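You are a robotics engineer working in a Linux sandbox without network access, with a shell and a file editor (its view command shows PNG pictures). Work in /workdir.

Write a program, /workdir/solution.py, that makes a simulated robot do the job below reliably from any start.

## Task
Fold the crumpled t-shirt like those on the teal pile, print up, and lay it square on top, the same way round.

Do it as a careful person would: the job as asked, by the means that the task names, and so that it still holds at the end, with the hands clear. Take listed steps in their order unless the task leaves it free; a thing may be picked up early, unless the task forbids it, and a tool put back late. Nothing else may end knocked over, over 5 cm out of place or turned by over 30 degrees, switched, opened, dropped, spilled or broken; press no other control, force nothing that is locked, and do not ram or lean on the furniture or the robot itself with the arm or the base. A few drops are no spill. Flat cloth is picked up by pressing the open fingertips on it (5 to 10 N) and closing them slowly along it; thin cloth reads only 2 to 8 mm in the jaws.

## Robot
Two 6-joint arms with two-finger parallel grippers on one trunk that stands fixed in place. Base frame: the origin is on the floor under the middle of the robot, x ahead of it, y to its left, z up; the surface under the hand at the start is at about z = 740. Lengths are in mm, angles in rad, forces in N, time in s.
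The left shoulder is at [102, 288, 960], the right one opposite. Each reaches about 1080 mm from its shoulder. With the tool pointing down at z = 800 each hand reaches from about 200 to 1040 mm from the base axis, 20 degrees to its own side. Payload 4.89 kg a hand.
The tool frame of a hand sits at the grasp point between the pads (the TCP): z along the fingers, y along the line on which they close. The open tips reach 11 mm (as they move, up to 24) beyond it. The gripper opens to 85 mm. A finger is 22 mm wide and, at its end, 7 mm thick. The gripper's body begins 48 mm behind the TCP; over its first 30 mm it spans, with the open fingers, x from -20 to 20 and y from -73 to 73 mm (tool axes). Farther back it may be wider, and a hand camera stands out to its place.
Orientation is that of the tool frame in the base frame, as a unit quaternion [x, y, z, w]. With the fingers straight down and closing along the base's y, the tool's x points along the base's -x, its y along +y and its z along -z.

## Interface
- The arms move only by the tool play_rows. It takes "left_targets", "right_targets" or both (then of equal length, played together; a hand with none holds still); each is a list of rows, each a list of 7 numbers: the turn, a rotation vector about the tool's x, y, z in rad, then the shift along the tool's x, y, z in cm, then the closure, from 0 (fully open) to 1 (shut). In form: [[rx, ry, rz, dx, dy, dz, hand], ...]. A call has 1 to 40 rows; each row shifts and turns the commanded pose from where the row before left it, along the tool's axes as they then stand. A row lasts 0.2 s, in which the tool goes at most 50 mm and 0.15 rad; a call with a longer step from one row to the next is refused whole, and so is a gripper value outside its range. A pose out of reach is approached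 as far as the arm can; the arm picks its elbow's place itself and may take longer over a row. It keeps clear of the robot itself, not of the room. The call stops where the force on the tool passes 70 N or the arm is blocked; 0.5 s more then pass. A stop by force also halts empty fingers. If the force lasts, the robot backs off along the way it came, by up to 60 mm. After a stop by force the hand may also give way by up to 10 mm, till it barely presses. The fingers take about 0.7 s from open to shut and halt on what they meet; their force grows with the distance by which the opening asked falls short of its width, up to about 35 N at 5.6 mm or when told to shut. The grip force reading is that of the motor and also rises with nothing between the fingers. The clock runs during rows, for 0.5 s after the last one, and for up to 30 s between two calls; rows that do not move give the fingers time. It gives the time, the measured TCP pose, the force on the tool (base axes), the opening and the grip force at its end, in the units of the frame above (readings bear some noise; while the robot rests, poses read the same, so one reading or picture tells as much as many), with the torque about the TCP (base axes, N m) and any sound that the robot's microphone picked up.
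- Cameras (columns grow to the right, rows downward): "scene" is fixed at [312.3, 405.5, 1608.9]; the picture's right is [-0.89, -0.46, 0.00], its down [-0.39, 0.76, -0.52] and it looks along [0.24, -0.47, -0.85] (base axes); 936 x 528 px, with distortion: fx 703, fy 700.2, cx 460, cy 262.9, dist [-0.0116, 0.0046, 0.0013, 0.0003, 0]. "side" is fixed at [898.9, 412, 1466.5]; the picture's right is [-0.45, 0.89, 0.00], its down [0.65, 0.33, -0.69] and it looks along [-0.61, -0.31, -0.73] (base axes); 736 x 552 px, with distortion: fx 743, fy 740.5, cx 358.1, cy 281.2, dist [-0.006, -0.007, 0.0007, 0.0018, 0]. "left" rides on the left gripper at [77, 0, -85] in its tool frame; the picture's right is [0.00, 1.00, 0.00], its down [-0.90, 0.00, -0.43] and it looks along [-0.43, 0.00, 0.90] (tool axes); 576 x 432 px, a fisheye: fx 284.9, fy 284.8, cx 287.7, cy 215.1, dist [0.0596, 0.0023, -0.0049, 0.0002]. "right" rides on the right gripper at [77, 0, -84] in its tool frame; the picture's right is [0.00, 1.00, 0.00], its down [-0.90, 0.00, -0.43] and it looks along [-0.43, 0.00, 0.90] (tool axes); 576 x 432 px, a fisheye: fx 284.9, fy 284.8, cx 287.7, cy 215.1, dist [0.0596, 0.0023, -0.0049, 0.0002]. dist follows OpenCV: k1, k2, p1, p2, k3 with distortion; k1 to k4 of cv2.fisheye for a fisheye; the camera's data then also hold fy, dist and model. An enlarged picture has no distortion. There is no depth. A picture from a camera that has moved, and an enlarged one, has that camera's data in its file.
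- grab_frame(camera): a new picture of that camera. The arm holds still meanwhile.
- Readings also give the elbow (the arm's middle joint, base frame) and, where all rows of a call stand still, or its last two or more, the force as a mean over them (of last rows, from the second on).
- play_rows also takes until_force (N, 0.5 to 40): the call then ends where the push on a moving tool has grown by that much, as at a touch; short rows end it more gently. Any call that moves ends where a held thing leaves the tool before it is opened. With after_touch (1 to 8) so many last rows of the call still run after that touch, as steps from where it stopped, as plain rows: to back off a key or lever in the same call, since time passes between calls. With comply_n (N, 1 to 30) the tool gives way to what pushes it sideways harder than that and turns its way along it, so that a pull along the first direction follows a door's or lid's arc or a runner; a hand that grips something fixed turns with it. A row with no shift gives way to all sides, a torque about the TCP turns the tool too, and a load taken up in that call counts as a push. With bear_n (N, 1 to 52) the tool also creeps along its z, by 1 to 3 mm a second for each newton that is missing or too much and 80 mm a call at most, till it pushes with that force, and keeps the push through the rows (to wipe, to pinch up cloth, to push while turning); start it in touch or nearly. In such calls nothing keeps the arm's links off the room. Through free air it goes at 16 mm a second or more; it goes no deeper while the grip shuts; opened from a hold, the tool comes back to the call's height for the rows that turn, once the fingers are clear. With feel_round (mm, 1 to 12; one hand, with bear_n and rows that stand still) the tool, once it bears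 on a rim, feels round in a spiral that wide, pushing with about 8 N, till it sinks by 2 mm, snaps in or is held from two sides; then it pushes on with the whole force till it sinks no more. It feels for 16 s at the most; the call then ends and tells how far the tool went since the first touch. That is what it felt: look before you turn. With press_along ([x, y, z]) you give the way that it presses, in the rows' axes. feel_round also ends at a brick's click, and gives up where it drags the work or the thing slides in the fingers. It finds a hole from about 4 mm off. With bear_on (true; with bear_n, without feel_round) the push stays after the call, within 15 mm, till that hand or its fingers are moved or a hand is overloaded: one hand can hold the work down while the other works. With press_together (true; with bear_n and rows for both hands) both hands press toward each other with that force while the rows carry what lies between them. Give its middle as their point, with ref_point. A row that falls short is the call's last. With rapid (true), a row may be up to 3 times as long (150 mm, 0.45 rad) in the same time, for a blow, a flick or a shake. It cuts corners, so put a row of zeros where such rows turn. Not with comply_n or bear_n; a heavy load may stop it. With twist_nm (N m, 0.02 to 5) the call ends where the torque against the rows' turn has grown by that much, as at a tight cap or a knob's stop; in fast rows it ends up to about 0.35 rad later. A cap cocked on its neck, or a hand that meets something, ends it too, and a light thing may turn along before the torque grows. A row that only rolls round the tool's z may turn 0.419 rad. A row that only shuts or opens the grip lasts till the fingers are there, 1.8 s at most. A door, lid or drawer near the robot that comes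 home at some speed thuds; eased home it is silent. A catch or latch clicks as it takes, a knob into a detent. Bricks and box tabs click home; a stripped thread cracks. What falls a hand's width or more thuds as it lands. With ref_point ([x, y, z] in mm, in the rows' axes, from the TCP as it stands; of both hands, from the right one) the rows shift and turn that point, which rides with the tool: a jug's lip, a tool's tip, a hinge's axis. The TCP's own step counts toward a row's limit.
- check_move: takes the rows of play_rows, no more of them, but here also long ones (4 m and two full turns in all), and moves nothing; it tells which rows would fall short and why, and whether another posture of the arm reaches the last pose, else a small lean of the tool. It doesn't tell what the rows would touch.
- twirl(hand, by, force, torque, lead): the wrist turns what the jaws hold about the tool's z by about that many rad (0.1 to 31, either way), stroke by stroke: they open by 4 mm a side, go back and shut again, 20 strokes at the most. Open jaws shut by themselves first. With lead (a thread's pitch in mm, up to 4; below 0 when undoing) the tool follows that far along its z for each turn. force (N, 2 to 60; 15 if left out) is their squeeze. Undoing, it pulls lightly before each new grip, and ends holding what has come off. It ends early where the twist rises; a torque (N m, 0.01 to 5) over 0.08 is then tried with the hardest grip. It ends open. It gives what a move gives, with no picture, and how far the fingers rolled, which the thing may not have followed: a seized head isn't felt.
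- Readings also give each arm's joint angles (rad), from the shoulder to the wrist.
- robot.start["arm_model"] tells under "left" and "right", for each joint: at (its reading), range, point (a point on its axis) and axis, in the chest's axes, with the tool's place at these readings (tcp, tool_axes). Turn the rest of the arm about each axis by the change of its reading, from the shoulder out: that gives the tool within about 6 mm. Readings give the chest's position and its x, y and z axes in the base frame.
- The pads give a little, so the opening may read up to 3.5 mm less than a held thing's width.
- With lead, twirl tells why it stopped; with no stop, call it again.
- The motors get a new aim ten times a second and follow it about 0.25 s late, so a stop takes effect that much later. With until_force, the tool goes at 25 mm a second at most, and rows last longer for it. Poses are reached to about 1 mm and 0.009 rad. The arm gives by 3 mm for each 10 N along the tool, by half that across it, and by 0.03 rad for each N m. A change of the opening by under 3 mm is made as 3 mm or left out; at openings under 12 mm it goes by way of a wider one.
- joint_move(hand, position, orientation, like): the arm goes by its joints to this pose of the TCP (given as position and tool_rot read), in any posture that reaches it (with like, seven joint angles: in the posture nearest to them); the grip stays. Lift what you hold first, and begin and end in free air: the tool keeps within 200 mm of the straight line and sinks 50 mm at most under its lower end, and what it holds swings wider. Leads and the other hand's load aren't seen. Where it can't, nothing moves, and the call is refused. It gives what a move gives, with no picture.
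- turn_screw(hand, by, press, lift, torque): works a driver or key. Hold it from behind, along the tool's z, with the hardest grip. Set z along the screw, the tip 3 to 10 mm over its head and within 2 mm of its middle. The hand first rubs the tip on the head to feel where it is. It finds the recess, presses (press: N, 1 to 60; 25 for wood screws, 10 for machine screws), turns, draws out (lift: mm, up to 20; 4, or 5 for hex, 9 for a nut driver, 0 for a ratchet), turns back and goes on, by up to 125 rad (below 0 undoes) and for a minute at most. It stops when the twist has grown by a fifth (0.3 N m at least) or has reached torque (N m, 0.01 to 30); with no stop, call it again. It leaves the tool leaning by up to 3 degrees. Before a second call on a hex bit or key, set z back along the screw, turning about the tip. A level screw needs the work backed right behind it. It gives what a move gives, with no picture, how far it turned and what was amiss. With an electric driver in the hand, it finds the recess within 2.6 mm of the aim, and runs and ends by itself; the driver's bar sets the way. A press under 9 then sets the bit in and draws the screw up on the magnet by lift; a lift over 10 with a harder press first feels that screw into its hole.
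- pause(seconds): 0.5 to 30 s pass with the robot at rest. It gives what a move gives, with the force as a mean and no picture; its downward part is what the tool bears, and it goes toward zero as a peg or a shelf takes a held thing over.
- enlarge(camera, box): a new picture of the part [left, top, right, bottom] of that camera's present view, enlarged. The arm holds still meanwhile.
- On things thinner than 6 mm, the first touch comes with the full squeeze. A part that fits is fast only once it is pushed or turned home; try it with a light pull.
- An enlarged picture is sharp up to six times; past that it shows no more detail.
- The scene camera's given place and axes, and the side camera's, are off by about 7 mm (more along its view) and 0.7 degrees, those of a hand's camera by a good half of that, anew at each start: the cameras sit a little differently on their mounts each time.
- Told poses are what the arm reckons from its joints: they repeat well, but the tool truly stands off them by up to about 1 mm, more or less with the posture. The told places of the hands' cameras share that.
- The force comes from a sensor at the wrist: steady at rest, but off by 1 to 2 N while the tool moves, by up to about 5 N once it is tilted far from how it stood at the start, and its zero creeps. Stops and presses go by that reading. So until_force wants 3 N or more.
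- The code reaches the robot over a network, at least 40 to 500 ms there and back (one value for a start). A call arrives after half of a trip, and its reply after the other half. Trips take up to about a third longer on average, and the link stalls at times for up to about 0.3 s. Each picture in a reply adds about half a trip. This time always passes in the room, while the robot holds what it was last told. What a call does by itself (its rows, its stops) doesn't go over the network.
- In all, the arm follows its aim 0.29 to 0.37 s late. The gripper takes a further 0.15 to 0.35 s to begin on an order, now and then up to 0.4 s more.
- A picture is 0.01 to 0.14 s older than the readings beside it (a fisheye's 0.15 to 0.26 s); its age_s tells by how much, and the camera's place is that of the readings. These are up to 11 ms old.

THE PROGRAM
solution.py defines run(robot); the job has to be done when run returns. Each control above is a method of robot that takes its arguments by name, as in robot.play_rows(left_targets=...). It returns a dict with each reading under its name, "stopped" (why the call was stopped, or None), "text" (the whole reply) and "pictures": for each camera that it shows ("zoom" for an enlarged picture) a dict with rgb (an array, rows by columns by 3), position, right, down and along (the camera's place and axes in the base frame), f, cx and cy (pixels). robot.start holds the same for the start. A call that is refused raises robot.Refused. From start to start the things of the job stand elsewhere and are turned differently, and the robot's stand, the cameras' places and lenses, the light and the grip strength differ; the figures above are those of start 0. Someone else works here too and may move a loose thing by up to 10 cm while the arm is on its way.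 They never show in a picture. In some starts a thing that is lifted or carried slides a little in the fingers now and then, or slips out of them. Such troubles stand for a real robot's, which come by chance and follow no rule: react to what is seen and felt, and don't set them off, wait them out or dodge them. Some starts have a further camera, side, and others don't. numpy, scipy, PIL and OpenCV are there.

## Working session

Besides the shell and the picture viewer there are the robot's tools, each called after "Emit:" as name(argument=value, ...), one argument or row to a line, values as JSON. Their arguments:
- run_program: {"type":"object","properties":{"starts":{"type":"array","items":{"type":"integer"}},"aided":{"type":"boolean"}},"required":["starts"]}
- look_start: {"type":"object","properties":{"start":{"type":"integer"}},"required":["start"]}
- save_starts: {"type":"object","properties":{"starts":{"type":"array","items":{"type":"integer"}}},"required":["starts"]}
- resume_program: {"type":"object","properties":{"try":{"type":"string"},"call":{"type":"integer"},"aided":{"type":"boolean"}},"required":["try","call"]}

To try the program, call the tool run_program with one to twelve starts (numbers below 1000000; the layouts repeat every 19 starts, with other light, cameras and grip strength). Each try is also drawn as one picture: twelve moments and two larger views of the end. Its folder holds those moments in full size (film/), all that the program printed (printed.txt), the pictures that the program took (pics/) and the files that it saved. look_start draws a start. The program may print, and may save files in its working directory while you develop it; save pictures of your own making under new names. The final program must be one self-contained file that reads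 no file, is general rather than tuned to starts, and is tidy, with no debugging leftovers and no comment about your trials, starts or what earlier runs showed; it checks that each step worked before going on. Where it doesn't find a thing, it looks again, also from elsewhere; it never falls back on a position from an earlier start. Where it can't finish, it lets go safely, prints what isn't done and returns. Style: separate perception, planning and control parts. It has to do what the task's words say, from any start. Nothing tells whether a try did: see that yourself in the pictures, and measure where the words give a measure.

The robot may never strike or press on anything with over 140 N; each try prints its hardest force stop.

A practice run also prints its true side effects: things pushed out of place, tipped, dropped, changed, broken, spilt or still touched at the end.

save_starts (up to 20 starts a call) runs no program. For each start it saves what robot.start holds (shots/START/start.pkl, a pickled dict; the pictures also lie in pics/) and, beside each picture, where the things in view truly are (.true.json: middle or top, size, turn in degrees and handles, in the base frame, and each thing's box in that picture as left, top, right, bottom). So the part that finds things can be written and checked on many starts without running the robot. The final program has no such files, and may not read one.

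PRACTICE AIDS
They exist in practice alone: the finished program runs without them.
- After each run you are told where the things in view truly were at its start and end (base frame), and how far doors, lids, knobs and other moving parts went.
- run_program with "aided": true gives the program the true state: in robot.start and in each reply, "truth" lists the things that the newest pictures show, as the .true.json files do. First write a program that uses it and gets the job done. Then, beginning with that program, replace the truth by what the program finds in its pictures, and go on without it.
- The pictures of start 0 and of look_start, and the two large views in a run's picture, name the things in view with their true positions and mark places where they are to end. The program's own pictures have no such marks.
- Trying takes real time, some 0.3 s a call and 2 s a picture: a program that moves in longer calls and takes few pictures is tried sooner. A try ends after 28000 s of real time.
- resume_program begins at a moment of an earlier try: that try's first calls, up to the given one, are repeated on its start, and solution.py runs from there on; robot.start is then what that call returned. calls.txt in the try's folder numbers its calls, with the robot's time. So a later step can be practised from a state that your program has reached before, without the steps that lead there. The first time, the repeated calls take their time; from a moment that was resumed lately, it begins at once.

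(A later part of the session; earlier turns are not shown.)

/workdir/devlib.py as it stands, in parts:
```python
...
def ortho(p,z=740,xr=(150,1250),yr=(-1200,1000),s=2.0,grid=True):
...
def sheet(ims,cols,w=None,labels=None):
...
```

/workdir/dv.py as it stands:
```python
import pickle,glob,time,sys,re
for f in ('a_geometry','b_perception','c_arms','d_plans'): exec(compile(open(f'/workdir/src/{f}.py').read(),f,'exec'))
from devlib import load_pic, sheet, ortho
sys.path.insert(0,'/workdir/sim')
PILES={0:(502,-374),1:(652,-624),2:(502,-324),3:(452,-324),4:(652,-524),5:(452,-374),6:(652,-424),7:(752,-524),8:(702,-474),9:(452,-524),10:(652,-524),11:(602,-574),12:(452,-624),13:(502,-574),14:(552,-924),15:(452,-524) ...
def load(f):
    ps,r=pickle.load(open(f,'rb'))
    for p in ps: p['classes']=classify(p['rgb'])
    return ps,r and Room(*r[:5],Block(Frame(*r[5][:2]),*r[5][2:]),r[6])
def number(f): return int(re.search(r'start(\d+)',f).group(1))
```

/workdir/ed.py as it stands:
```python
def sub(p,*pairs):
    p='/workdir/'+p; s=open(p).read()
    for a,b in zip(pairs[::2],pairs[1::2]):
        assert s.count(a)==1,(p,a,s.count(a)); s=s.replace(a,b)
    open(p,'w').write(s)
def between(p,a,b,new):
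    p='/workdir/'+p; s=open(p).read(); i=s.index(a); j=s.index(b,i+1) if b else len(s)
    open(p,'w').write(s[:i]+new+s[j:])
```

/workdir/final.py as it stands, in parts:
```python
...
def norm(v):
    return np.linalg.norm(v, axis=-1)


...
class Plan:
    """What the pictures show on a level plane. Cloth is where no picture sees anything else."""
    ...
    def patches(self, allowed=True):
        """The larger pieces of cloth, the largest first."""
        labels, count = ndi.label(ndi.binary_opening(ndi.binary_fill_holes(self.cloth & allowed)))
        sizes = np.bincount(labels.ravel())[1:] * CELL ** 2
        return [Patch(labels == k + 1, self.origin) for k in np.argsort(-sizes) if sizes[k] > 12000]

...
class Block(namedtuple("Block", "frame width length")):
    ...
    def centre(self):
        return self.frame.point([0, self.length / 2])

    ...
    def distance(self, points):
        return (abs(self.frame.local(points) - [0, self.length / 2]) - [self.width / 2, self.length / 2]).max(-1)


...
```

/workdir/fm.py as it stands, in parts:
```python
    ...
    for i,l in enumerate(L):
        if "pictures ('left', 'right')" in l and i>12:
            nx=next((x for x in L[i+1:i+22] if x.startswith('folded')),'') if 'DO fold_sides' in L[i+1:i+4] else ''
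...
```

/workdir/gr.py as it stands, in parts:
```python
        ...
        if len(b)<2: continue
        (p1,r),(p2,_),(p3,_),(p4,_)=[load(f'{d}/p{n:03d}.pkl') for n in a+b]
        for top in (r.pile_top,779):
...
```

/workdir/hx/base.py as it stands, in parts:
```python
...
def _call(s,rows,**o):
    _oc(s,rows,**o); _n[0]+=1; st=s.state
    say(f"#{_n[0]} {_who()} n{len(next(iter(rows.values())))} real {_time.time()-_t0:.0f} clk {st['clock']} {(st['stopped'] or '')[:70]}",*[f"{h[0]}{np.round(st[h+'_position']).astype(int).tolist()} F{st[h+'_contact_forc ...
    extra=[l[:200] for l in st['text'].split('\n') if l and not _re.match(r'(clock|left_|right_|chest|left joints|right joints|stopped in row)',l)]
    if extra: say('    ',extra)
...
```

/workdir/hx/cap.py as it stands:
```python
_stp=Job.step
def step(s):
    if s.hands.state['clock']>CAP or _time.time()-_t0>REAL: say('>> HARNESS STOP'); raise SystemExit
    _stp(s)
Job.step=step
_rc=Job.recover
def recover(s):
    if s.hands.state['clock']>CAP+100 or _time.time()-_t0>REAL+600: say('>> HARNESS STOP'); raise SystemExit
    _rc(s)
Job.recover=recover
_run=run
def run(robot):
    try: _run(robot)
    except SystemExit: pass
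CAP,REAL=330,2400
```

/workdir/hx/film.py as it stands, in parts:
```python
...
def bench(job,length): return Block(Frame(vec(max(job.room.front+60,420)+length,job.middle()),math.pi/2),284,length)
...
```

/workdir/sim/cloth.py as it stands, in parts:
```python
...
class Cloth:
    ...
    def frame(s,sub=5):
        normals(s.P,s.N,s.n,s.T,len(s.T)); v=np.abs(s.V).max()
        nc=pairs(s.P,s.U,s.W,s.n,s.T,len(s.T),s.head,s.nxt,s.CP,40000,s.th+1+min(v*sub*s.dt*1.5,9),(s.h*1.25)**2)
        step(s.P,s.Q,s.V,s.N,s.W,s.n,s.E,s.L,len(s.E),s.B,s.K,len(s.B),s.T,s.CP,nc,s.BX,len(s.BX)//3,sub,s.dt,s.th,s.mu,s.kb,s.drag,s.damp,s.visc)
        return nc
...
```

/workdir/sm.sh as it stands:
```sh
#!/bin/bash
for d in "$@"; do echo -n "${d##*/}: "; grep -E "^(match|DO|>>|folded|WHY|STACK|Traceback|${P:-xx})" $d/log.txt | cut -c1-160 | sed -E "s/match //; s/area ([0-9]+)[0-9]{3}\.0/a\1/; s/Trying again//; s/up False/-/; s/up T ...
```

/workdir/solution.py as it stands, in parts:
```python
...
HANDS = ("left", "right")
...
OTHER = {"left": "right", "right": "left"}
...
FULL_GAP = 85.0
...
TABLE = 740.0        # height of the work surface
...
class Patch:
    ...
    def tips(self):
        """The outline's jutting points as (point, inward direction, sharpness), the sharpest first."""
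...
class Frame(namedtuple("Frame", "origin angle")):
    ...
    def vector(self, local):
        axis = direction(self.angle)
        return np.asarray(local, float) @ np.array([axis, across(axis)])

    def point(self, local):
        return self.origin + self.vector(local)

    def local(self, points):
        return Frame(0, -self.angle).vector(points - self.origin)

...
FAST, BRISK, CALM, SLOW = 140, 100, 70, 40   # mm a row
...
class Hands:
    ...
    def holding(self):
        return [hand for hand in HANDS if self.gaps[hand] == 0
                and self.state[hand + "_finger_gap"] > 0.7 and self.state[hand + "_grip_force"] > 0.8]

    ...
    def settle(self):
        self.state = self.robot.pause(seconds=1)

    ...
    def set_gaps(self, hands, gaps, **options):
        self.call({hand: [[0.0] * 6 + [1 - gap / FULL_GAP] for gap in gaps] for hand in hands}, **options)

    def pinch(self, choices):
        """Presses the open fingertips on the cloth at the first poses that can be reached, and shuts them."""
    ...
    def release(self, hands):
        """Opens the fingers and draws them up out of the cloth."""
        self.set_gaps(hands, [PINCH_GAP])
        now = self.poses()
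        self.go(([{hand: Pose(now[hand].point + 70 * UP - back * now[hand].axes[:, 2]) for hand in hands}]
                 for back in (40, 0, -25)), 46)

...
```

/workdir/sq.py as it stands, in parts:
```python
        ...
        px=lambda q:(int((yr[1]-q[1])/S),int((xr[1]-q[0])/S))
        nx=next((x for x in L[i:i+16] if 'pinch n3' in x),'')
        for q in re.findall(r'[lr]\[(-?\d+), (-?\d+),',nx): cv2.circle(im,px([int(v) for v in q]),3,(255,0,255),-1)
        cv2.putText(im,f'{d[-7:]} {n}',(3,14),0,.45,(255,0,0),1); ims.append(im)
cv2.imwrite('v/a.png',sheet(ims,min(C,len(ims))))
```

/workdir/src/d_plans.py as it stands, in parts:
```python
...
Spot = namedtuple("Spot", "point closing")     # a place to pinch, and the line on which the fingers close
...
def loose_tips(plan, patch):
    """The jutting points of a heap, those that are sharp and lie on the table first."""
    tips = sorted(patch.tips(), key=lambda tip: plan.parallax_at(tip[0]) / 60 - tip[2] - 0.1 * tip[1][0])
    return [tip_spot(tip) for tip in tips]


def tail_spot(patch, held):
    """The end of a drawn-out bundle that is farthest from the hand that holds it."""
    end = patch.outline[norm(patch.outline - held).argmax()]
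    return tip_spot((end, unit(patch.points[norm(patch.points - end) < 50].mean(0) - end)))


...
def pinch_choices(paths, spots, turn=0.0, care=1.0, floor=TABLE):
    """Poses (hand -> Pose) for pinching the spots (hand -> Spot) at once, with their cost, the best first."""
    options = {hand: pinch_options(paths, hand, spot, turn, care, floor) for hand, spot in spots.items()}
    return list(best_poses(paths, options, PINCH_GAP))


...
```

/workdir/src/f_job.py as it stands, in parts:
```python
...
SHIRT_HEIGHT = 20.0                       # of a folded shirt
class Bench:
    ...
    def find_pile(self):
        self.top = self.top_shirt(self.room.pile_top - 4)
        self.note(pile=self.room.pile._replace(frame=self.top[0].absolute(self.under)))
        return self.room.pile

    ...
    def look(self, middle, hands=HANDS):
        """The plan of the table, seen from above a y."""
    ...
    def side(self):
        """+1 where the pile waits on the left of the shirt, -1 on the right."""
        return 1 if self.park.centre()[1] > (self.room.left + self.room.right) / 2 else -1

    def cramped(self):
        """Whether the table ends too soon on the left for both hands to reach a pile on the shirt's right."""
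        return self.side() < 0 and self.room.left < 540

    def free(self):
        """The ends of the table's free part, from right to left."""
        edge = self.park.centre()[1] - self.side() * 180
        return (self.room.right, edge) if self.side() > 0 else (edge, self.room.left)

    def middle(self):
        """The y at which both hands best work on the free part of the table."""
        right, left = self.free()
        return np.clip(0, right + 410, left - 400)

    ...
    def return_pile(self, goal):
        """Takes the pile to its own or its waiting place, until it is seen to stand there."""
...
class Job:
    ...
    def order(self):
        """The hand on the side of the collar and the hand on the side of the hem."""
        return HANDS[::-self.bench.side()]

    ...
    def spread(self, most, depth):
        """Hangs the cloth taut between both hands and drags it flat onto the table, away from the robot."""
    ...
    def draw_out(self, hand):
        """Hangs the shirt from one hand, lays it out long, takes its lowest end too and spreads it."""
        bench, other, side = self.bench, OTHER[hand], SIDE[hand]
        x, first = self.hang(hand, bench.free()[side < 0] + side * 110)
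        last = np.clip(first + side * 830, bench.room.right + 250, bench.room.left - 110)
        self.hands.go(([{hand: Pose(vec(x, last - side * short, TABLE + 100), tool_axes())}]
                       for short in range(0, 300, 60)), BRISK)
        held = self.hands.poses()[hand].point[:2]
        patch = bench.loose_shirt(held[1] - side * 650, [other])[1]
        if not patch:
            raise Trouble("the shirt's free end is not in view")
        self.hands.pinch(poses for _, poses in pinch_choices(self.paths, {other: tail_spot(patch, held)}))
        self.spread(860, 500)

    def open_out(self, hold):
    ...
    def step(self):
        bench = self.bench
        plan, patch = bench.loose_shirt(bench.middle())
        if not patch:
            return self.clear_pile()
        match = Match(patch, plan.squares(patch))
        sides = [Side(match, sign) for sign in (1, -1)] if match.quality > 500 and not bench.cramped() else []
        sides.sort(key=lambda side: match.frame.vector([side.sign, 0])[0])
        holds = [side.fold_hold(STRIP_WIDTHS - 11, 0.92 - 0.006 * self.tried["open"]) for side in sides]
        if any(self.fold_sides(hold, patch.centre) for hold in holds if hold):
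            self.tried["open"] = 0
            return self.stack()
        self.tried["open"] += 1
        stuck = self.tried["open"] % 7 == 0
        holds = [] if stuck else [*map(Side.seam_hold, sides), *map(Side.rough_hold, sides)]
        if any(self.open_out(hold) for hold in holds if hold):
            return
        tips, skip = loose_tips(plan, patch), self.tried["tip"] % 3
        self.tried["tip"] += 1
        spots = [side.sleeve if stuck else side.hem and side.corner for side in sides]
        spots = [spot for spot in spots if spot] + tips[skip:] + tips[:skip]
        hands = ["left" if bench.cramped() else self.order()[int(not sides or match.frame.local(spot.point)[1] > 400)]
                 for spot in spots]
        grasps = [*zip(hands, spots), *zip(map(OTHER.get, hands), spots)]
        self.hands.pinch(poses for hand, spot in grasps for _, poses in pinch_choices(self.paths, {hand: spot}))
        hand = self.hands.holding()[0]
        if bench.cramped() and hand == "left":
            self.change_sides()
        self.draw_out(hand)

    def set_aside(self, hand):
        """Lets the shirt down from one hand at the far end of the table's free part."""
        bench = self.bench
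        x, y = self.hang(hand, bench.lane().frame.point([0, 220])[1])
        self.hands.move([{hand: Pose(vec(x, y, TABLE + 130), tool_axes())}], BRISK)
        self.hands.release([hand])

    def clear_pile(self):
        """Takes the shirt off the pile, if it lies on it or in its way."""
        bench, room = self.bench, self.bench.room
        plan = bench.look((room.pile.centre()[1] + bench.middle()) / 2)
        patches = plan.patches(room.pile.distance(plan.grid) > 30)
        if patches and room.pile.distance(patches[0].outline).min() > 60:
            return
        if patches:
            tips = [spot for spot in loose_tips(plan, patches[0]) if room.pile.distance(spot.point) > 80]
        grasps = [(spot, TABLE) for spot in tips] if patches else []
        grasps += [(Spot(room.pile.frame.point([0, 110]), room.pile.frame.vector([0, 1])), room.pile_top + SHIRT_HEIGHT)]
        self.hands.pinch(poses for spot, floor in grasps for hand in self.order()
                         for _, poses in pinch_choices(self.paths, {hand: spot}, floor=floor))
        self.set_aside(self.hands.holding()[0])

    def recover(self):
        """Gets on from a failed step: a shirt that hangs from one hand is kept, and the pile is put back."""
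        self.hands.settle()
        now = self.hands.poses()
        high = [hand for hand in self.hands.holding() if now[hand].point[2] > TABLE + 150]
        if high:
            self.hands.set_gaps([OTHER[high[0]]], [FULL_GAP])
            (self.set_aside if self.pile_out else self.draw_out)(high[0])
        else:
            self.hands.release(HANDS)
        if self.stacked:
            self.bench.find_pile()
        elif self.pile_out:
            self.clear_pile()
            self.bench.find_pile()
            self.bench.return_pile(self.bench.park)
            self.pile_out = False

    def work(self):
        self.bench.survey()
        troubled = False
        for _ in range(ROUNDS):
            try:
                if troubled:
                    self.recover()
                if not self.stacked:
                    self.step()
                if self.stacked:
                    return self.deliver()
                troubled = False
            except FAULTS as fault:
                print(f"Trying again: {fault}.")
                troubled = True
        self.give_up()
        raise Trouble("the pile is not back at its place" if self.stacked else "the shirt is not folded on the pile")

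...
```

```bash
cd /workdir && for d in runs/021_start* runs/020_start*; do echo -n "${d##*/}: "; grep -o "real [0-9]* clk [0-9.]*" $d/log.txt | awk 'NR%8==0{printf "%s/%d ",$2,$4} {l=$2"/"$4} END{print l}'; done; grep -o "^#[0-9]* [a-z_/]* n[0-9]* real [0-9]* clk [0-9.]*" runs/022_start31/log.txt | awk '{printf "%s:%d/%.1f ",$2,$5-r,$7-c; r=$5;c=$7}'; echo; grep -o "^#[0-9]* [a-z_/]* n[0-9]* real [0-9]* clk [0-9.]*" runs/021_start12/log.txt | awk '{printf "%s:%d/%.1f ",$2,$5-r,$7-c; r=$5;c=$7}' | sed 's/close_pictures\/travel/cp/g'; uptime
```

```text
021_start0: 95/20 309/38 515/61 620/80 741/101 886/120 906/138 938/158 1128/185 1226/204 1393/222 1397/223.9
021_start12: 80/20 345/43 474/64 605/84 705/103 890/127 909/147 940/170 1075/195 1161/215 1328/235 1330/237.9
021_start14: 80/19 304/45 565/69 732/94 871/114 1007/135 1157/155 1346/177 1658/203 1840/222 1908/239 1957/262 1959/263.6
021_start16: 88/25 327/48 532/72 723/95 965/122 1132/149 1393/176 1631/204 1866/230 2086/258 2229/279 2557/307 2717/328 3088/355 3123/360.1
021_start4: 78/17 364/41 486/59 657/78 820/98 944/116 1082/134 1350/161 1496/179 1557/194 1590/212 1773/240 1958/257 2220/275 2300/292 2340/298.8
021_start7: 92/18 337/38 538/60 701/84 824/103 1008/125 1029/142 1067/165 1293/189 1464/214 1547/232 1547/232.2
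020_start0: 61/18 217/39 335/61 422/79 646/110 883/142 909/159 933/180 1048/198 1217/220 1374/240 1451/252.8
020_start12: 87/22 251/46 342/64 460/85 593/109 731/134 783/149 804/174 916/203 1056/221 1134/240 2629/306 3191/356 3349/388 3832/453 3938/477 4013/491 4019/492.8
020_start4: 56/18 200/35 370/62 454/81 667/107 782/126 806/141 831/164 901/181 998/199 1123/219 1219/240 2591/304 3263/362 3482/391 3591/406 3675/424 3720/438 3731/449 3748/466 3759/479 3759/479.2
survey/travel:3/2.2 survey/travel:9/2.3 close_pictures/travel:10/3.0 close_pictures/travel:6/2.2 look/travel:10/3.7 pinch:38/2.6 pinch:43/1.1 pinch:127/3.1 draw_out/hang:169/3.8 draw_out:139/3.3 look/travel:98/2.4 draw_out/pinch:87/2.1 draw_out/pinch:48/1.2 draw_out/pinch:319/7.5 pinch/tighten:119/2.4 draw_out/spread:114/2.3 spread/stretch:74/2.4 draw_out/spread:121/3.8 spread/release:94/3.0 spread/release:43/1.4 look/travel:6/2.7 open_out/pinch:48/4.4 open_out/pinch:36/1.1 open_out/pinch:152/3.7 open_out/spread:161/3.4 spread/stretch:56/1.8 open_out/spread:106/3.2 spread/release:81/2.5 spread/release:35/1.4 look/travel:7/2.8 open_out/pinch:19/4.3 open_out/pinch:44/2.0 open_out/pinch:293/8.1 pinch/tighten:77/1.9 open_out/spread:93/2.3 spread/stretch:35/1.7 open_out/spread:100/4.0 spread/release:33/2.6 spread/release:4/1.3 
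survey/travel:2/1.6 survey/travel:4/2.5 cp:5/3.1 cp:3/2.4 look/travel:4/3.2 pinch:17/3.3 pinch:11/1.2 pinch:34/3.4 draw_out/hang:54/4.0 draw_out:51/4.2 look/travel:18/1.7 draw_out/pinch:28/2.9 draw_out/pinch:11/1.2 draw_out/pinch:44/3.5 draw_out/spread:38/3.1 spread/stretch:21/2.2 draw_out/spread:34/3.0 spread/release:16/2.4 spread/release:2/2.2 look/travel:2/1.8 open_out/pinch:12/4.1 open_out/pinch:5/1.2 open_out/pinch:31/3.1 open_out/spread:27/2.7 spread/stretch:15/1.8 open_out/spread:38/3.4 spread/release:14/1.7 spread/release:2/1.4 look/travel:2/2.8 open_out/pinch:7/4.2 open_out/pinch:4/1.2 open_out/pinch:49/4.3 open_out/spread:27/2.3 spread/stretch:13/1.6 open_out/spread:32/3.1 spread/release:11/1.8 spread/release:3/1.4 look/travel:3/3.0 fold_sides/pinch:7/3.8 fold_sides/pinch:4/1.2 fold_sides/pinch:72/8.8 pinch/tighten:17/2.0 fold_sides:24/3.0 fold_sides/stretch:12/2.0 fold_sides:17/2.6 fold_sides:21/2.8 fold_sides/release:18/2.3 fold_sides/release:4/1.4 look/travel:2/2.7 cp:4/2.6 cp:2/1.5 fetch_pile/slide_pile:2/2.8 slide_pile/lower:2/2.0 slide_pile/lower:2/3.4 fetch_pile/slide_pile:4/3.2 fetch_pile/slide_pile:1/1.7 cp:2/2.5 cp:3/1.7 fetch_pile/turn_pile:3/3.3 turn_pile/lower:1/1.9 turn_pile/lower:3/3.4 turn_pile/clamp:4/3.4 fetch_pile/turn_pile:8/4.4 fetch_pile/turn_pile:7/2.4 cp:2/2.9 cp:2/2.2 roll/pinch:21/6.8 roll/pinch:14/2.0 roll/pinch:34/3.7 stack/roll:9/1.2 roll/stretch:7/1.0 stack/roll:46/5.1 stack/roll:17/1.5 stack/roll:12/1.4 cp:3/2.6 cp:4/2.5 return_pile/turn_pile:3/2.4 turn_pile/lower:2/1.2 turn_pile/lower:15/4.3 turn_pile/clamp:30/3.6 return_pile/turn_pile:62/4.5 return_pile/turn_pile:19/1.5 return_pile/slide_pile:3/2.0 slide_pile/lower:3/1.1 slide_pile/lower:4/3.4 return_pile/slide_pile:59/3.1 return_pile/slide_pile:14/1.8 cp:3/3.1 cp:2/2.2  12:53:54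 up  8:49,  0 users,  load average: 0.19, 0.08, 0.06
```

```bash
cd /workdir && export OMP_NUM_THREADS=1 && cat > dr.py <<'EOF'
"""dr.py dir... : each draw_out: the heap, the drawn-out bundle and the result"""
from dv import *
ims=[]; S=3.4
for d in sys.argv[1:]:
    d,*ks=d.split(':'); L=open(d+'/log.txt').read().split('\n')
    for k,i in enumerate([i for i,l in enumerate(L) if l=='DO draw_out']):
        if ks and str(k) not in ks: continue
        a=next(j for j in range(i,0,-1) if "pictures (" in L[j]); b=[j for j in range(i,len(L)) if 'pictures' in L[j]][:2]
        for j in ([a]+b+b)[:3]:
            n=int(re.match(r'#(\d+)',L[j]).group(1)); ps,room=load(f'{d}/p{n:03d}.pkl')
            plan=Plan(ps,(room.front-12,room.right),(room.back,room.left)); pp=plan.patches(room.pile.distance(plan.grid)>30)
            c=pp[0].centre if pp else room.pile.centre(); s=S/2 if pp and pp[0].area<60000 and j==a else S
            xr=(c[0]-105*s,c[0]+105*s); yr=(c[1]-140*s,c[1]+140*s)
            im=ortho(ps[np.argmin([norm(p['position'][:2]-c) for p in ps])],744,xr,yr,s,False)[:210,:280]; im=np.ascontiguousarray((255*(im/255.)**.55).astype('u1'))
            px=lambda q:(int((yr[1]-q[1])/s),int((xr[1]-q[0])/s))
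            nx=next((x for x in L[j:j+12] if 'pinch n3' in x),'')
            for h,*q in re.findall(r'([lr])\[(-?\d+), (-?\d+),',nx): cv2.circle(im,px([int(v) for v in q]),3,(255,0,255) if h=='r' else (0,255,255),-1)
            cv2.putText(im,f'{d[-7:]} {n} '+' '.join(re.findall(r'gap (\S+)',nx)),(3,14),0,.45,(255,0,0),1); ims.append(im)
cv2.imwrite('v/a.png',sheet(ims,6))
EOF
python3 dr.py runs/022_start{20,21,22,25,30,32,33}
```

```text
(no output)
```

View /workdir/v/a.png

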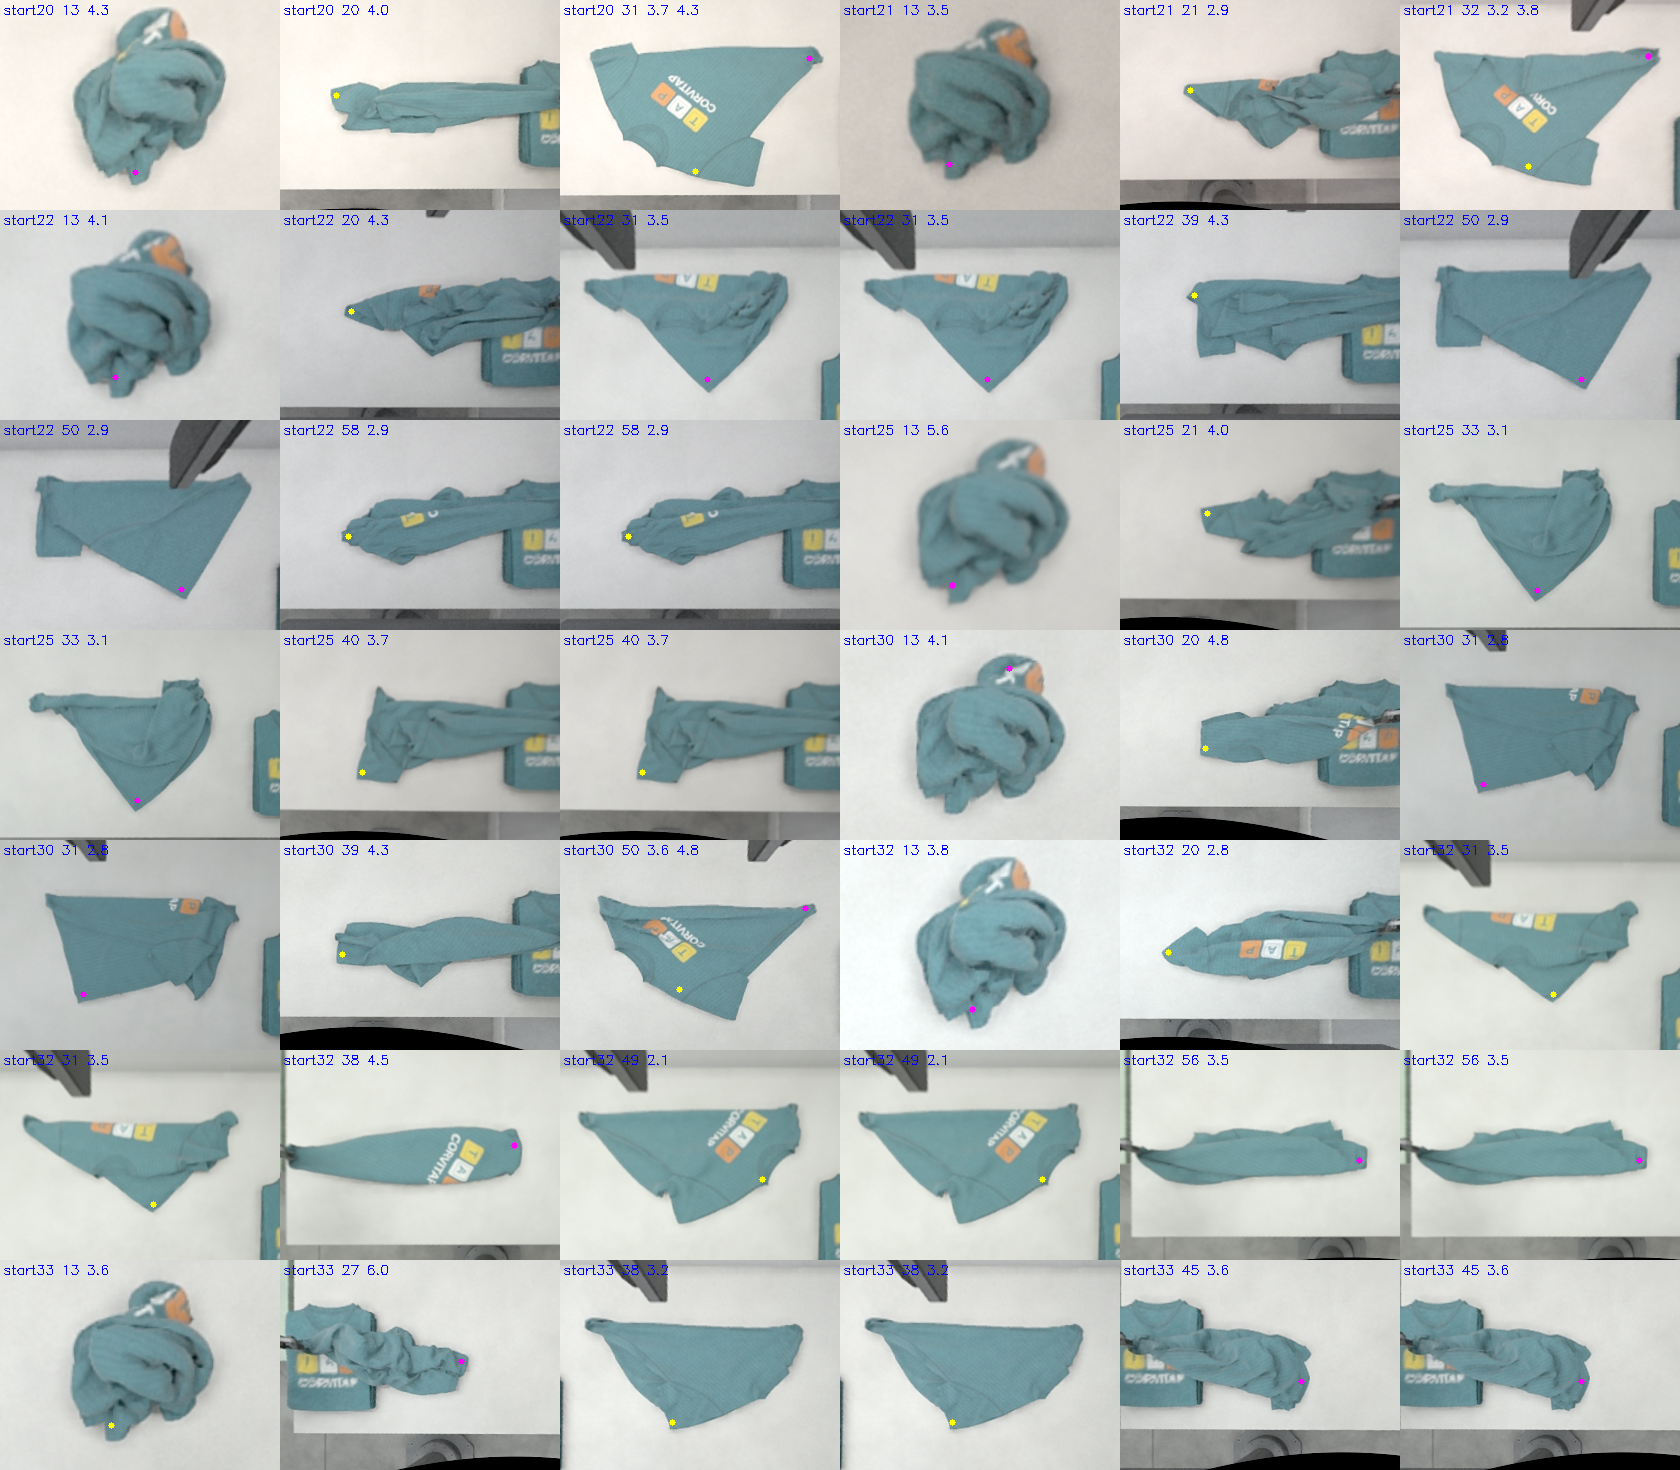

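```bash
cd /workdir && export OMP_NUM_THREADS=1 && for s in 33 35 21 22 31; do echo $s; grep -E "hang|draw_out n" runs/022_start$s/log.txt | sed -E 's/real [0-9]+ clk [0-9.]+//; s/F\[[^]]*\]//g; s/gf [0-9.]+//g' | cut -c1-120 | head -4; done; python3 - <<'EOF'
from dv import *
ps,_=load('runs/022_start33/p003.pkl'); ps2,_=load('runs/022_start31/p003.pkl');ps3,_=load('runs/022_start35/p003.pkl')
cv2.imwrite('v/a.png',sheet([(255*(p[0]['rgb'][:,:,::-1]/255.)**.6).astype('u1') for p in (ps,ps2,ps3)],3))
EOF
```

```text
33
DO change_sides
#17 change_sides/hang n9   l[580, 162, 1588]  gap 2.4  r[328, -619, 1300]  gap 85.2 
#18 change_sides/slide_pile n5   r[547, -1112, 889]  gap 85.2 
#21 change_sides/slide_pile n40   r[553, -131, 759]  gap 85.2 
35
DO change_sides
#21 change_sides/hang n10   l[686, 404, 1589]  gap 6.8  r[331, -620, 1298]  gap 85.1 
#22 change_sides/slide_pile n5   r[699, -859, 891]  gap 85.1 
#25 change_sides/slide_pile n23   r[696, -307, 756]  gap 85.1 
21
#18 draw_out/hang n8   l[330, 620, 1299]  gap 85.1  r[442, 345, 1586]  gap 2.6 
#19 draw_out n11   r[522, -342, 839]  gap 1.9 
#26 spread/stretch n7  stopped in row 6 (left hand): the force on the tool changed by as much l[321, 660, 1303]  gap 2.9
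#37 spread/stretch n3  stopped in row 2 (right hand): the force on the tool changed by as muc l[323, 556, 1361]  gap 3.2
22
#17 draw_out/hang n8   l[329, 619, 1300]  gap 85.3  r[443, 333, 1586]  gap 3.2 
#18 draw_out n11   r[519, -343, 836]  gap 2.9 
#25 spread/stretch n7  stopped in row 3 (right hand): the force on the tool changed by as muc l[320, 585, 1303]  gap 4.3
#36 draw_out/hang n8   l[330, 620, 1300]  gap 85.3  r[437, 337, 1586]  gap 3.2 
31
#17 draw_out/hang n11   l[331, 620, 1302]  gap 85.1  r[447, 333, 1589]  gap 5.3 
#18 draw_out n12   r[516, -494, 837]  gap 5.3 
#26 spread/stretch n5  stopped in row 3 (right hand): the force on the tool changed by as muc l[322, 363, 1301]  gap 3.3
#37 spread/stretch n3  stopped in row 2 (left hand): the force on the tool changed by as much l[323, 293, 1361]  gap 3.3
```

View /workdir/v/a.png

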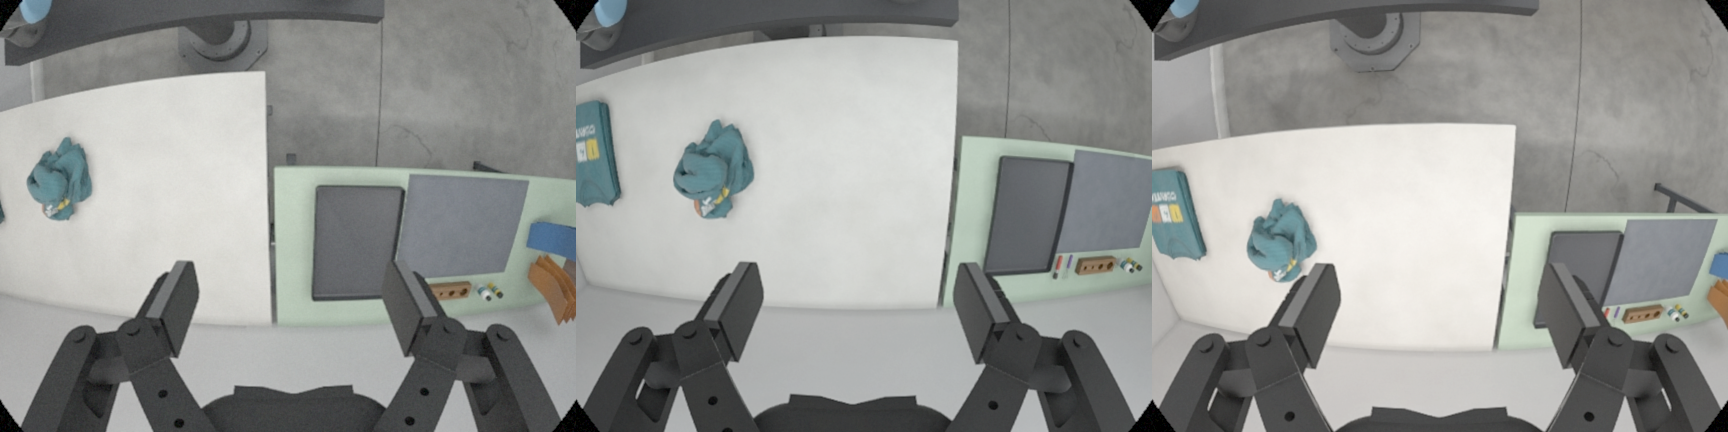

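```bash
cd /workdir && export OMP_NUM_THREADS=1 && python3 - <<'EOF'
from ed import *
sub('src/f_job.py','bench.room.right + 250, bench.room.left - 110)','bench.room.right + 250, bench.room.left + 60)',
'''        spots = [side.sleeve if stuck else side.hem and side.corner for side in sides]
        spots = [spot for spot in spots if spot] + tips[skip:] + tips[:skip]
        hands = ["left" if bench.cramped() else self.order()[int(not sides or match.frame.local(spot.point)[1] > 400)]
                 for spot in spots]
        grasps = [*zip(hands, spots), *zip(map(OTHER.get, hands), spots)]
''','''        known = [side.sleeve if stuck else side.corner for side in sides if side.hem or side.shoulder]
        grasps = [(self.order()[not stuck], spot) for spot in known if spot]
        grasps += [("left" if bench.cramped() else self.order()[1], spot) for spot in tips[skip:] + tips[:skip]]
        grasps += [(OTHER[hand], spot) for hand, spot in grasps]
''')
sub('hx/cap.py','CAP,REAL=330,2400','CAP,REAL=330,3300')
EOF
python3 mk.py cap fail && timeout 550 python3 loc.py solution.py a 14:1 2>&1 | tail -5; W=1000 ./sm.sh loc/a_start14_1
```

```text
14:1 real 40 sim 333 active 36 open 0.26  [] 
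a_start14_1: 360 - a47 [] [, ];change_sides;slide;draw_out;>> : the shirts free end is not in view.;clear;>> : the right hand has no cloth.;clear;>> : the right hand has no cloth.;clear;>> : the right hand has no cloth.;clear;>> : the right hand has no cloth.;clear;>> : the right hand has no cloth.;clear;>> : the right hand has no cloth.;clear;>> : the right hand has no cloth.;clear;>> : the right hand has no cloth.;clear;>> : the right hand has no cloth.;clear;>> : the right hand has no cloth.;clear;>> : the right hand has no cloth.;>> HARNESS STOP;
```

```bash
cd /workdir && export OMP_NUM_THREADS=1 && sed -n 18,48p loc/a_start14_1/log.txt | sed -E 's/real [0-9]+ clk [0-9.]+//; s/F\[[^]]*\]//g; s/gf [0-9.]+//g' | cut -c1-170
```

```text
DO change_sides
#17 change_sides/hang n9   l[578, 161, 1590]  gap 12.0  r[330, -620, 1300]  gap 85.0 
DO slide_pile
#18 change_sides/slide_pile n5   r[554, -1111, 886]  gap 85.0 
#19 slide_pile/lower n2   r[554, -1111, 821]  gap 85.0 
#20 slide_pile/lower n7   r[554, -1111, 756]  gap 85.0 
#21 change_sides/slide_pile n40   r[553, -112, 756]  gap 85.0 
#22 change_sides/slide_pile n3   r[553, -37, 756]  gap 85.0 
#23 change_sides/slide_pile n5   r[554, -67, 886]  gap 85.0 
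DO draw_out
#24 draw_out/hang n9   l[498, -303, 1590]  gap 12.0  r[330, -620, 1300]  gap 85.0 
#25 draw_out n10   l[578, 331, 840]  gap 12.0 
#26 look/travel n3   r[507, -319, 1397]  gap 85.0 
   truth [[[581.0, 250.0, 789.0], [638.0, 176.0, 792.0]], [[np.float64(552.0), np.float64(116.05964759671858), 769], None]]
#27 pictures ['right']
#28 look/travel n3   r[508, -659, 1397]  gap 85.0 
   truth [[[581.0, 250.0, 789.0], [640.0, 176.0, 791.0]], [[np.float64(552.0), np.float64(116.05964759671858), 769], None]]
#29 pictures ['right']
#30 look/travel n3   r[507, -259, 1397]  gap 85.0 
   truth [[[581.0, 250.0, 789.0], [639.0, 176.0, 789.0]], [[np.float64(552.0), np.float64(116.05964759671858), 769], None]]
#31 pictures ['right']
>> Trying again: the shirt's free end is not in view.
#32 recover/release n1   l[578, 331, 840]  gap 48.0  r[507, -259, 1397]  gap 48.0 
#33 recover/release n4   l[578, 331, 950]  gap 48.0  r[506, -259, 1507]  gap 48.0 
#34 look/travel n6   l[508, -219, 1397]  gap 85.0  r[507, -699, 1397]  gap 85.0 
#36 pictures ('left', 'right')
#37 look/travel n2   l[508, -419, 1397]  gap 85.0  r[507, -899, 1397]  gap 85.0 
#39 pictures ('left', 'right')
#40 look/travel n3   l[508, -19, 1397]  gap 85.0  r[507, -499, 1397]  gap 85.0 
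#42 pictures ('left', 'right')
DO clear_pile
```

View /workdir/v/a.png

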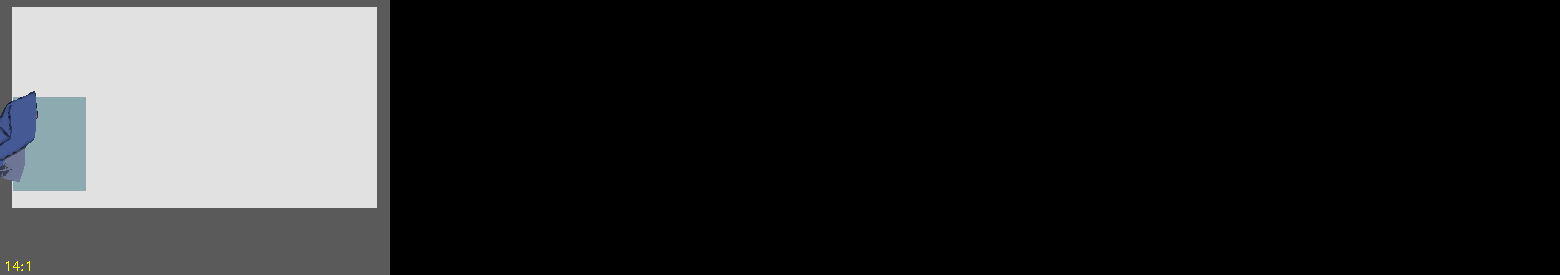

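```bash
cd /workdir && export OMP_NUM_THREADS=1 && python3 - <<'EOF'
from ed import *
between('src/f_job.py','    def clear_pile(self):','    def work(self):',
'''    def clear_pile(self):
        """Takes the shirt off the pile, if it lies on it or in its way."""
        bench, room = self.bench, self.bench.room
        plan = bench.look((room.pile.centre()[1] + bench.middle()) / 2)
        patches = plan.patches(room.pile.distance(plan.grid) > 30)
        if patches and room.pile.distance(patches[0].outline).min() > 60:
            return
        tips = loose_tips(plan, patches[0]) if patches else []
        grasps = [(spot, TABLE) for spot in tips if room.pile.distance(spot.point) > 80]
        grasps += [(top_spot(room.pile, self.tried["top"]), room.pile_top + SHIRT_HEIGHT)]
        self.tried["top"] += 1
        self.hands.pinch(poses for spot, floor in grasps for hand in self.order()
                         for _, poses in pinch_choices(self.paths, {hand: spot}, floor=floor))
        self.tried["top"] = 0
        self.set_aside(self.hands.holding()[0])

    def let_go(self):
        """Frees the hands. The shirt is left only where it lies on the free part of the table."""
        self.hands.settle()
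        now, (right, left) = self.hands.poses(), self.bench.free()
        for hand in self.hands.holding():
            _, y, z = now[hand].point
            if z > TABLE + 150 or not right < y < left:
                self.hands.set_gaps([OTHER[hand]], [FULL_GAP])
                return self.set_aside(hand)
        self.hands.release(HANDS)

    def recover(self):
        """Gets on from a failed step: frees the hands, and clears and puts back a pile that was fetched in vain."""
        self.let_go()
        if self.stacked:
            self.bench.find_pile()
        elif self.pile_out:
            self.clear_pile()
            self.bench.find_pile()
            self.bench.return_pile(self.bench.park)
            self.pile_out = False

''')
sub('src/d_plans.py','''def tail_spot(''','''def top_spot(pile, attempt):
    """Where to feel for cloth that lies on the pile."""
    return Spot(pile.frame.point([(0, 110), (0, 260), (80, 180), (-80, 180)][attempt % 4]), pile.frame.vector([0, 1]))


def tail_spot(''')
EOF
python3 mk.py cap fail && timeout 550 python3 loc.py solution.py a 14:1 2>&1 | tail -5; W=1000 ./sm.sh loc/a_start14_1
```

```text
14:1 real 183 sim 342 active 287 open 0.13  [] 
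a_start14_1: 360 - a47 [] [, ];change_sides;slide;draw_out;>> : the shirts free end is not in view.;set_aside;335 - a56 [] [, ];draw_out;>> : the shirts free end is not in view.;set_aside;281 - a55 [] [, hc];draw_out;>> : the shirts free end is not in view.;set_aside;270 - a48 [] [hc, ];draw_out;609 - a137 [] [c, hc];draw_out;>> : the shirts free end is not in view.;set_aside;304 - a52 [] [, ];draw_out;>> : the shirts free end is not in view.;set_aside;345 - a51 [] [, ];draw_out;>> : the shirts free end is not in view.;set_aside;275 - a48 [] [, ];draw_out;>> : the shirts free end is not in view.;set_aside;330 - a46 [] [s, ];draw_out;>> : the shirts free end is not in view.;set_aside;315 - a45 [] [, ];draw_out;>> : the shirts free end is not in view.;set_aside;240 - a37 [] [, ];draw_out;>> : the shirts free end is not in view.;set_aside;306 - a43 [] [hc, ];draw_out;>> : the shirts free end is not in view.;set_aside;>> HARNESS STOP;
```

```bash
cd /workdir && export OMP_NUM_THREADS=1 && python3 - <<'EOF'
from ed import *
sub('src/f_job.py','''lays it out long, takes its lowest end too and spreads it."""''','''lays it out long, takes its lowest end too and spreads it.

        Where that end was not got, it may have been drawn onto the pile: the next stroke is then shorter."""''',
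'''                       for short in range(0, 300, 60)), BRISK)
''','''                       for short in np.arange(0, 300, 60) + 240 * (self.tried["tail"] % 2)), BRISK)
        self.tried["tail"] += 1
''','''        self.spread(860, 500)
''','''        self.tried["tail"] = 0
        self.spread(860, 500)
''')
EOF
python3 mk.py cap fail && timeout 550 python3 loc.py solution.py a 14:1 2>&1 | tail -5; W=500 ./sm.sh loc/a_start14_1
```

```text
14:1 real 129 sim 339 active 261 open 0.86  [] 
a_start14_1: 360 - a47 [] [, ];change_sides;slide;draw_out;>> : the shirts free end is not in view.;set_aside;335 - a56 [] [, ];draw_out;508 - a139 [] [s, ];draw_out;866 UP a166 [] [c, s];draw_out;648 - a215 [] [sc, s];open_out;draw_out;599 - a181 [0.56] [shc, c];open_out;draw_out;683 UP a178 [] [s, s];draw_out;769 - a186 [] [hc, c];draw_out;948 - a208 [] [sc, ];open_out;draw_out;891 - a224 [0.34] [shc, hc];open_out;draw_out;658 - a199 [0.6] [sh, s];draw_out;991 - a233 [] [hc, c];open_out;>> HARNESS STOP;
```

Emit:
run_program(
  starts=[21,20,27,33,31],
  aided=true,
)

```text
start 21: the program ran to its end; ended at 356 s after 163 calls; force stops 0; side effects: none; picture: runs/023_start21/film.png
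truly, at the start (base frame, mm): teal t-shirt middle [582.0, 185.0, 781.0], its own corners (two of the hem, then the upper outer ends) [[457.0, 255.0, 742.0], [586.0, 203.0, 741.0], [483.0, 127.0, 743.0], [529.0, 276.0, 741.0]], the middle of its top edge [718.0, 149.0, 749.0], 13% lying open; folded teal t-shirt middle [502.0, -324.0, 769.0], turned -89.0 degrees; folded teal t-shirt middle [519.0, -319.0, 749.0], turned -91.0 degrees
truly, at the end (base frame, mm): teal t-shirt middle [793.0, 217.0, 750.0], its own corners (two of the hem, then the upper outer ends) [[755.0, 480.0, 766.0], [854.0, 556.0, 752.0], [789.0, 10.0, 759.0], [847.0, -32.0, 766.0]], the middle of its top edge [603.0, -5.0, 747.0], 36% lying open

start 20: the program ran to its end; ended at 446 s after 173 calls; force stops 0; side effects: tee pile was pushed out of place; picture: runs/023_start20/film.png
truly, at the start (base frame, mm): teal t-shirt middle [724.0, 4.0, 781.0], its own corners (two of the hem, then the upper outer ends) [[583.0, 25.0, 742.0], [721.0, 22.0, 741.0], [652.0, -86.0, 743.0], [643.0, 71.0, 741.0]], the middle of its top edge [864.0, 18.0, 749.0], 13% lying open
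truly, at the end (base frame, mm): teal t-shirt middle [579.0, -337.0, 789.0], its own corners (two of the hem, then the upper outer ends) [[517.0, -229.0, 785.0], [663.0, -236.0, 789.0], [545.0, -287.0, 788.0], [648.0, -242.0, 795.0]], the middle of its top edge [562.0, -128.0, 776.0], 33% lying open; folded teal t-shirt middle [582.0, -319.0, 769.0], turned 1.0 degrees; folded teal t-shirt middle [582.0, -304.0, 749.0], turned 0.0 degrees
Trying again: the shirt does not lie square on the pile.

start 27: the program ran to its end; ended at 332 s after 160 calls; force stops 0; side effects: none; picture: runs/023_start27/film.png
truly, at the start (base frame, mm): teal t-shirt middle [764.0, 43.0, 781.0], its own corners (two of the hem, then the upper outer ends) [[657.0, 137.0, 742.0], [772.0, 59.0, 741.0], [655.0, 6.0, 743.0], [732.0, 143.0, 741.0]], the middle of its top edge [889.0, -21.0, 749.0], 13% lying open; folded teal t-shirt middle [702.0, -474.0, 769.0], turned -89.0 degrees; folded teal t-shirt middle [719.0, -469.0, 749.0], turned -91.0 degrees
truly, at the end (base frame, mm): teal t-shirt middle [803.0, 186.0, 748.0], its own corners (two of the hem, then the upper outer ends) [[557.0, 24.0, 750.0], [936.0, -173.0, 741.0], [587.0, 112.0, 741.0], [868.0, 481.0, 753.0]], the middle of its top edge [790.0, 431.0, 742.0], 48% lying open; folded teal t-shirt middle [701.0, -474.0, 769.0], turned -89.0 degrees; folded teal t-shirt middle [719.0, -469.0, 749.0], turned -91.0 degrees

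start 33: the program ran to its end; ended at 335 s after 143 calls; force stops 0; side effects: tee pile was pushed out of place; picture: runs/023_start33/film.png
truly, at the start (base frame, mm): teal t-shirt middle [559.0, -394.0, 781.0], its own corners (two of the hem, then the upper outer ends) [[430.0, -334.0, 742.0], [562.0, -375.0, 741.0], [465.0, -460.0, 743.0], [500.0, -307.0, 741.0]], the middle of its top edge [697.0, -419.0, 749.0], 13% lying open
truly, at the end (base frame, mm): teal t-shirt middle [772.0, -487.0, 747.0], its own corners (two of the hem, then the upper outer ends) [[902.0, -187.0, 742.0], [693.0, -346.0, 743.0], [423.0, -626.0, 743.0], [785.0, -630.0, 749.0]], the middle of its top edge [772.0, -779.0, 742.0], 66% lying open

start 31: the program ran to its end; ended at 336 s after 151 calls; force stops 0; side effects: none; picture: runs/023_start31/film.png
truly, at the start (base frame, mm): teal t-shirt middle [535.0, -89.0, 781.0], its own corners (two of the hem, then the upper outer ends) [[395.0, -59.0, 742.0], [533.0, -71.0, 741.0], [457.0, -174.0, 743.0], [458.0, -17.0, 741.0]], the middle of its top edge [675.0, -84.0, 749.0], 13% lying open; folded teal t-shirt middle [452.0, -624.0, 769.0], turned -89.0 degrees; folded teal t-shirt middle [469.0, -619.0, 749.0], turned -91.0 degrees
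truly, at the end (base frame, mm): teal t-shirt middle [765.0, -15.0, 747.0], its own corners (two of the hem, then the upper outer ends) [[701.0, -281.0, 742.0], [924.0, -241.0, 753.0], [773.0, 165.0, 747.0], [448.0, 128.0, 741.0]], the middle of its top edge [793.0, 277.0, 742.0], 69% lying open
```

```bash
cd /workdir && export OMP_NUM_THREADS=1; W=1300 ./sm.sh runs/023_start*; for d in runs/023_start*; do grep -o "real [0-9]* clk [0-9.]*" $d/log.txt | tail -1; done; S=4 C=8 python3 sq.py runs/023_start{21,20,27}
```

```text
023_start20: 245 - a41 [] [hc, ];draw_out;538 - a146 [] [hc, c];draw_out;1110 - a221 [0.97] [shc, hc];open_out;828 - a281 [0.61] [shc, hc];open_out;909 UP a264 [0.57] [shc, hc];open_out;689 - a271 [0.51] [shc, hc];open_out;834 UP a256 [] [sc, hc];draw_out;1037 - a226 [] [sc, s];open_out;1350 UP a272 [0.88] [shc, hc];fold_sides;folded [580. 216.] 180.5 w 273 W 284 l 679 off 20 skew -0.5 box 0.94 flaw 0.83;slide;turn;roll;STACK 1.02 print [ 24. -24.] 2.1 box [-145. -205.] [153. 190.] W 298 pile [283. 354.] jut [2, 2, 7];>> : the shirt does not lie square on the pile.;>> HARNESS STOP;

023_start21: 260 - a40 [] [, ];draw_out;1378 UP a217 [] [sc, s];open_out;730 - a256 [0.36] [shc, hc];open_out;1166 UP a268 [0.56] [shc, hc];open_out;688 - a267 [0.52] [shc, hc];open_out;848 UP a245 [0.4] [shc, hc];open_out;526 - a246 [] [hc, ];draw_out;1088 - a229 [] [s, sc];open_out;draw_out;449 - a122 [0.64] [, shc];draw_out;588 - a114 [] [, hc];draw_out;>> HARNESS STOP;

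023_start27: 293 - a42 [] [hc, ];draw_out;349 - a91 [] [c, ];draw_out;869 - a140 [] [, sc];open_out;draw_out;456 - a121 [] [c, c];draw_out;440 - a145 [] [, c];draw_out;473 - a112 [] [c, hc];draw_out;523 - a107 [] [c, hc];draw_out;507 - a117 [] [c, hc];draw_out;>> HARNESS STOP;

023_start31: 217 - a42 [] [, hc];draw_out;1539 UP a203 [] [sc, s];open_out;1155 - a278 [0.79] [shc, hc];open_out;1456 UP a292 [0.88] [shc, hc];open_out;988 - a287 [0.61] [shc, hc];open_out;1358 UP a278 [0.84] [shc, hc];open_out;1159 - a282 [0.79] [shc, hc];draw_out;1506 UP a206 [] [sc, s];open_out;770 - a243 [] [s, c];open_out;>> HARNESS STOP;

023_start33: 235 - a41 [] [, ];change_sides;slide;draw_out;1086 - a213 [] [s, sc];open_out;951 UP a251 [0.49] [h, shc];open_out;1344 - a280 [0.98] [hc, shc];open_out;1109 UP a283 [0.56] [hc, shc];open_out;767 - a270 [0.59] [hc, shc];open_out;880 UP a263 [0.52] [hc, shc];draw_out;553 - a190 [] [s, s];draw_out;1027 - a211 [] [s, sc];open_out;>> HARNESS STOP;

real 3472 clk 444.7
real 3388 clk 356.0
real 3433 clk 331.9
real 2960 clk 335.5
real 3160 clk 334.9
```

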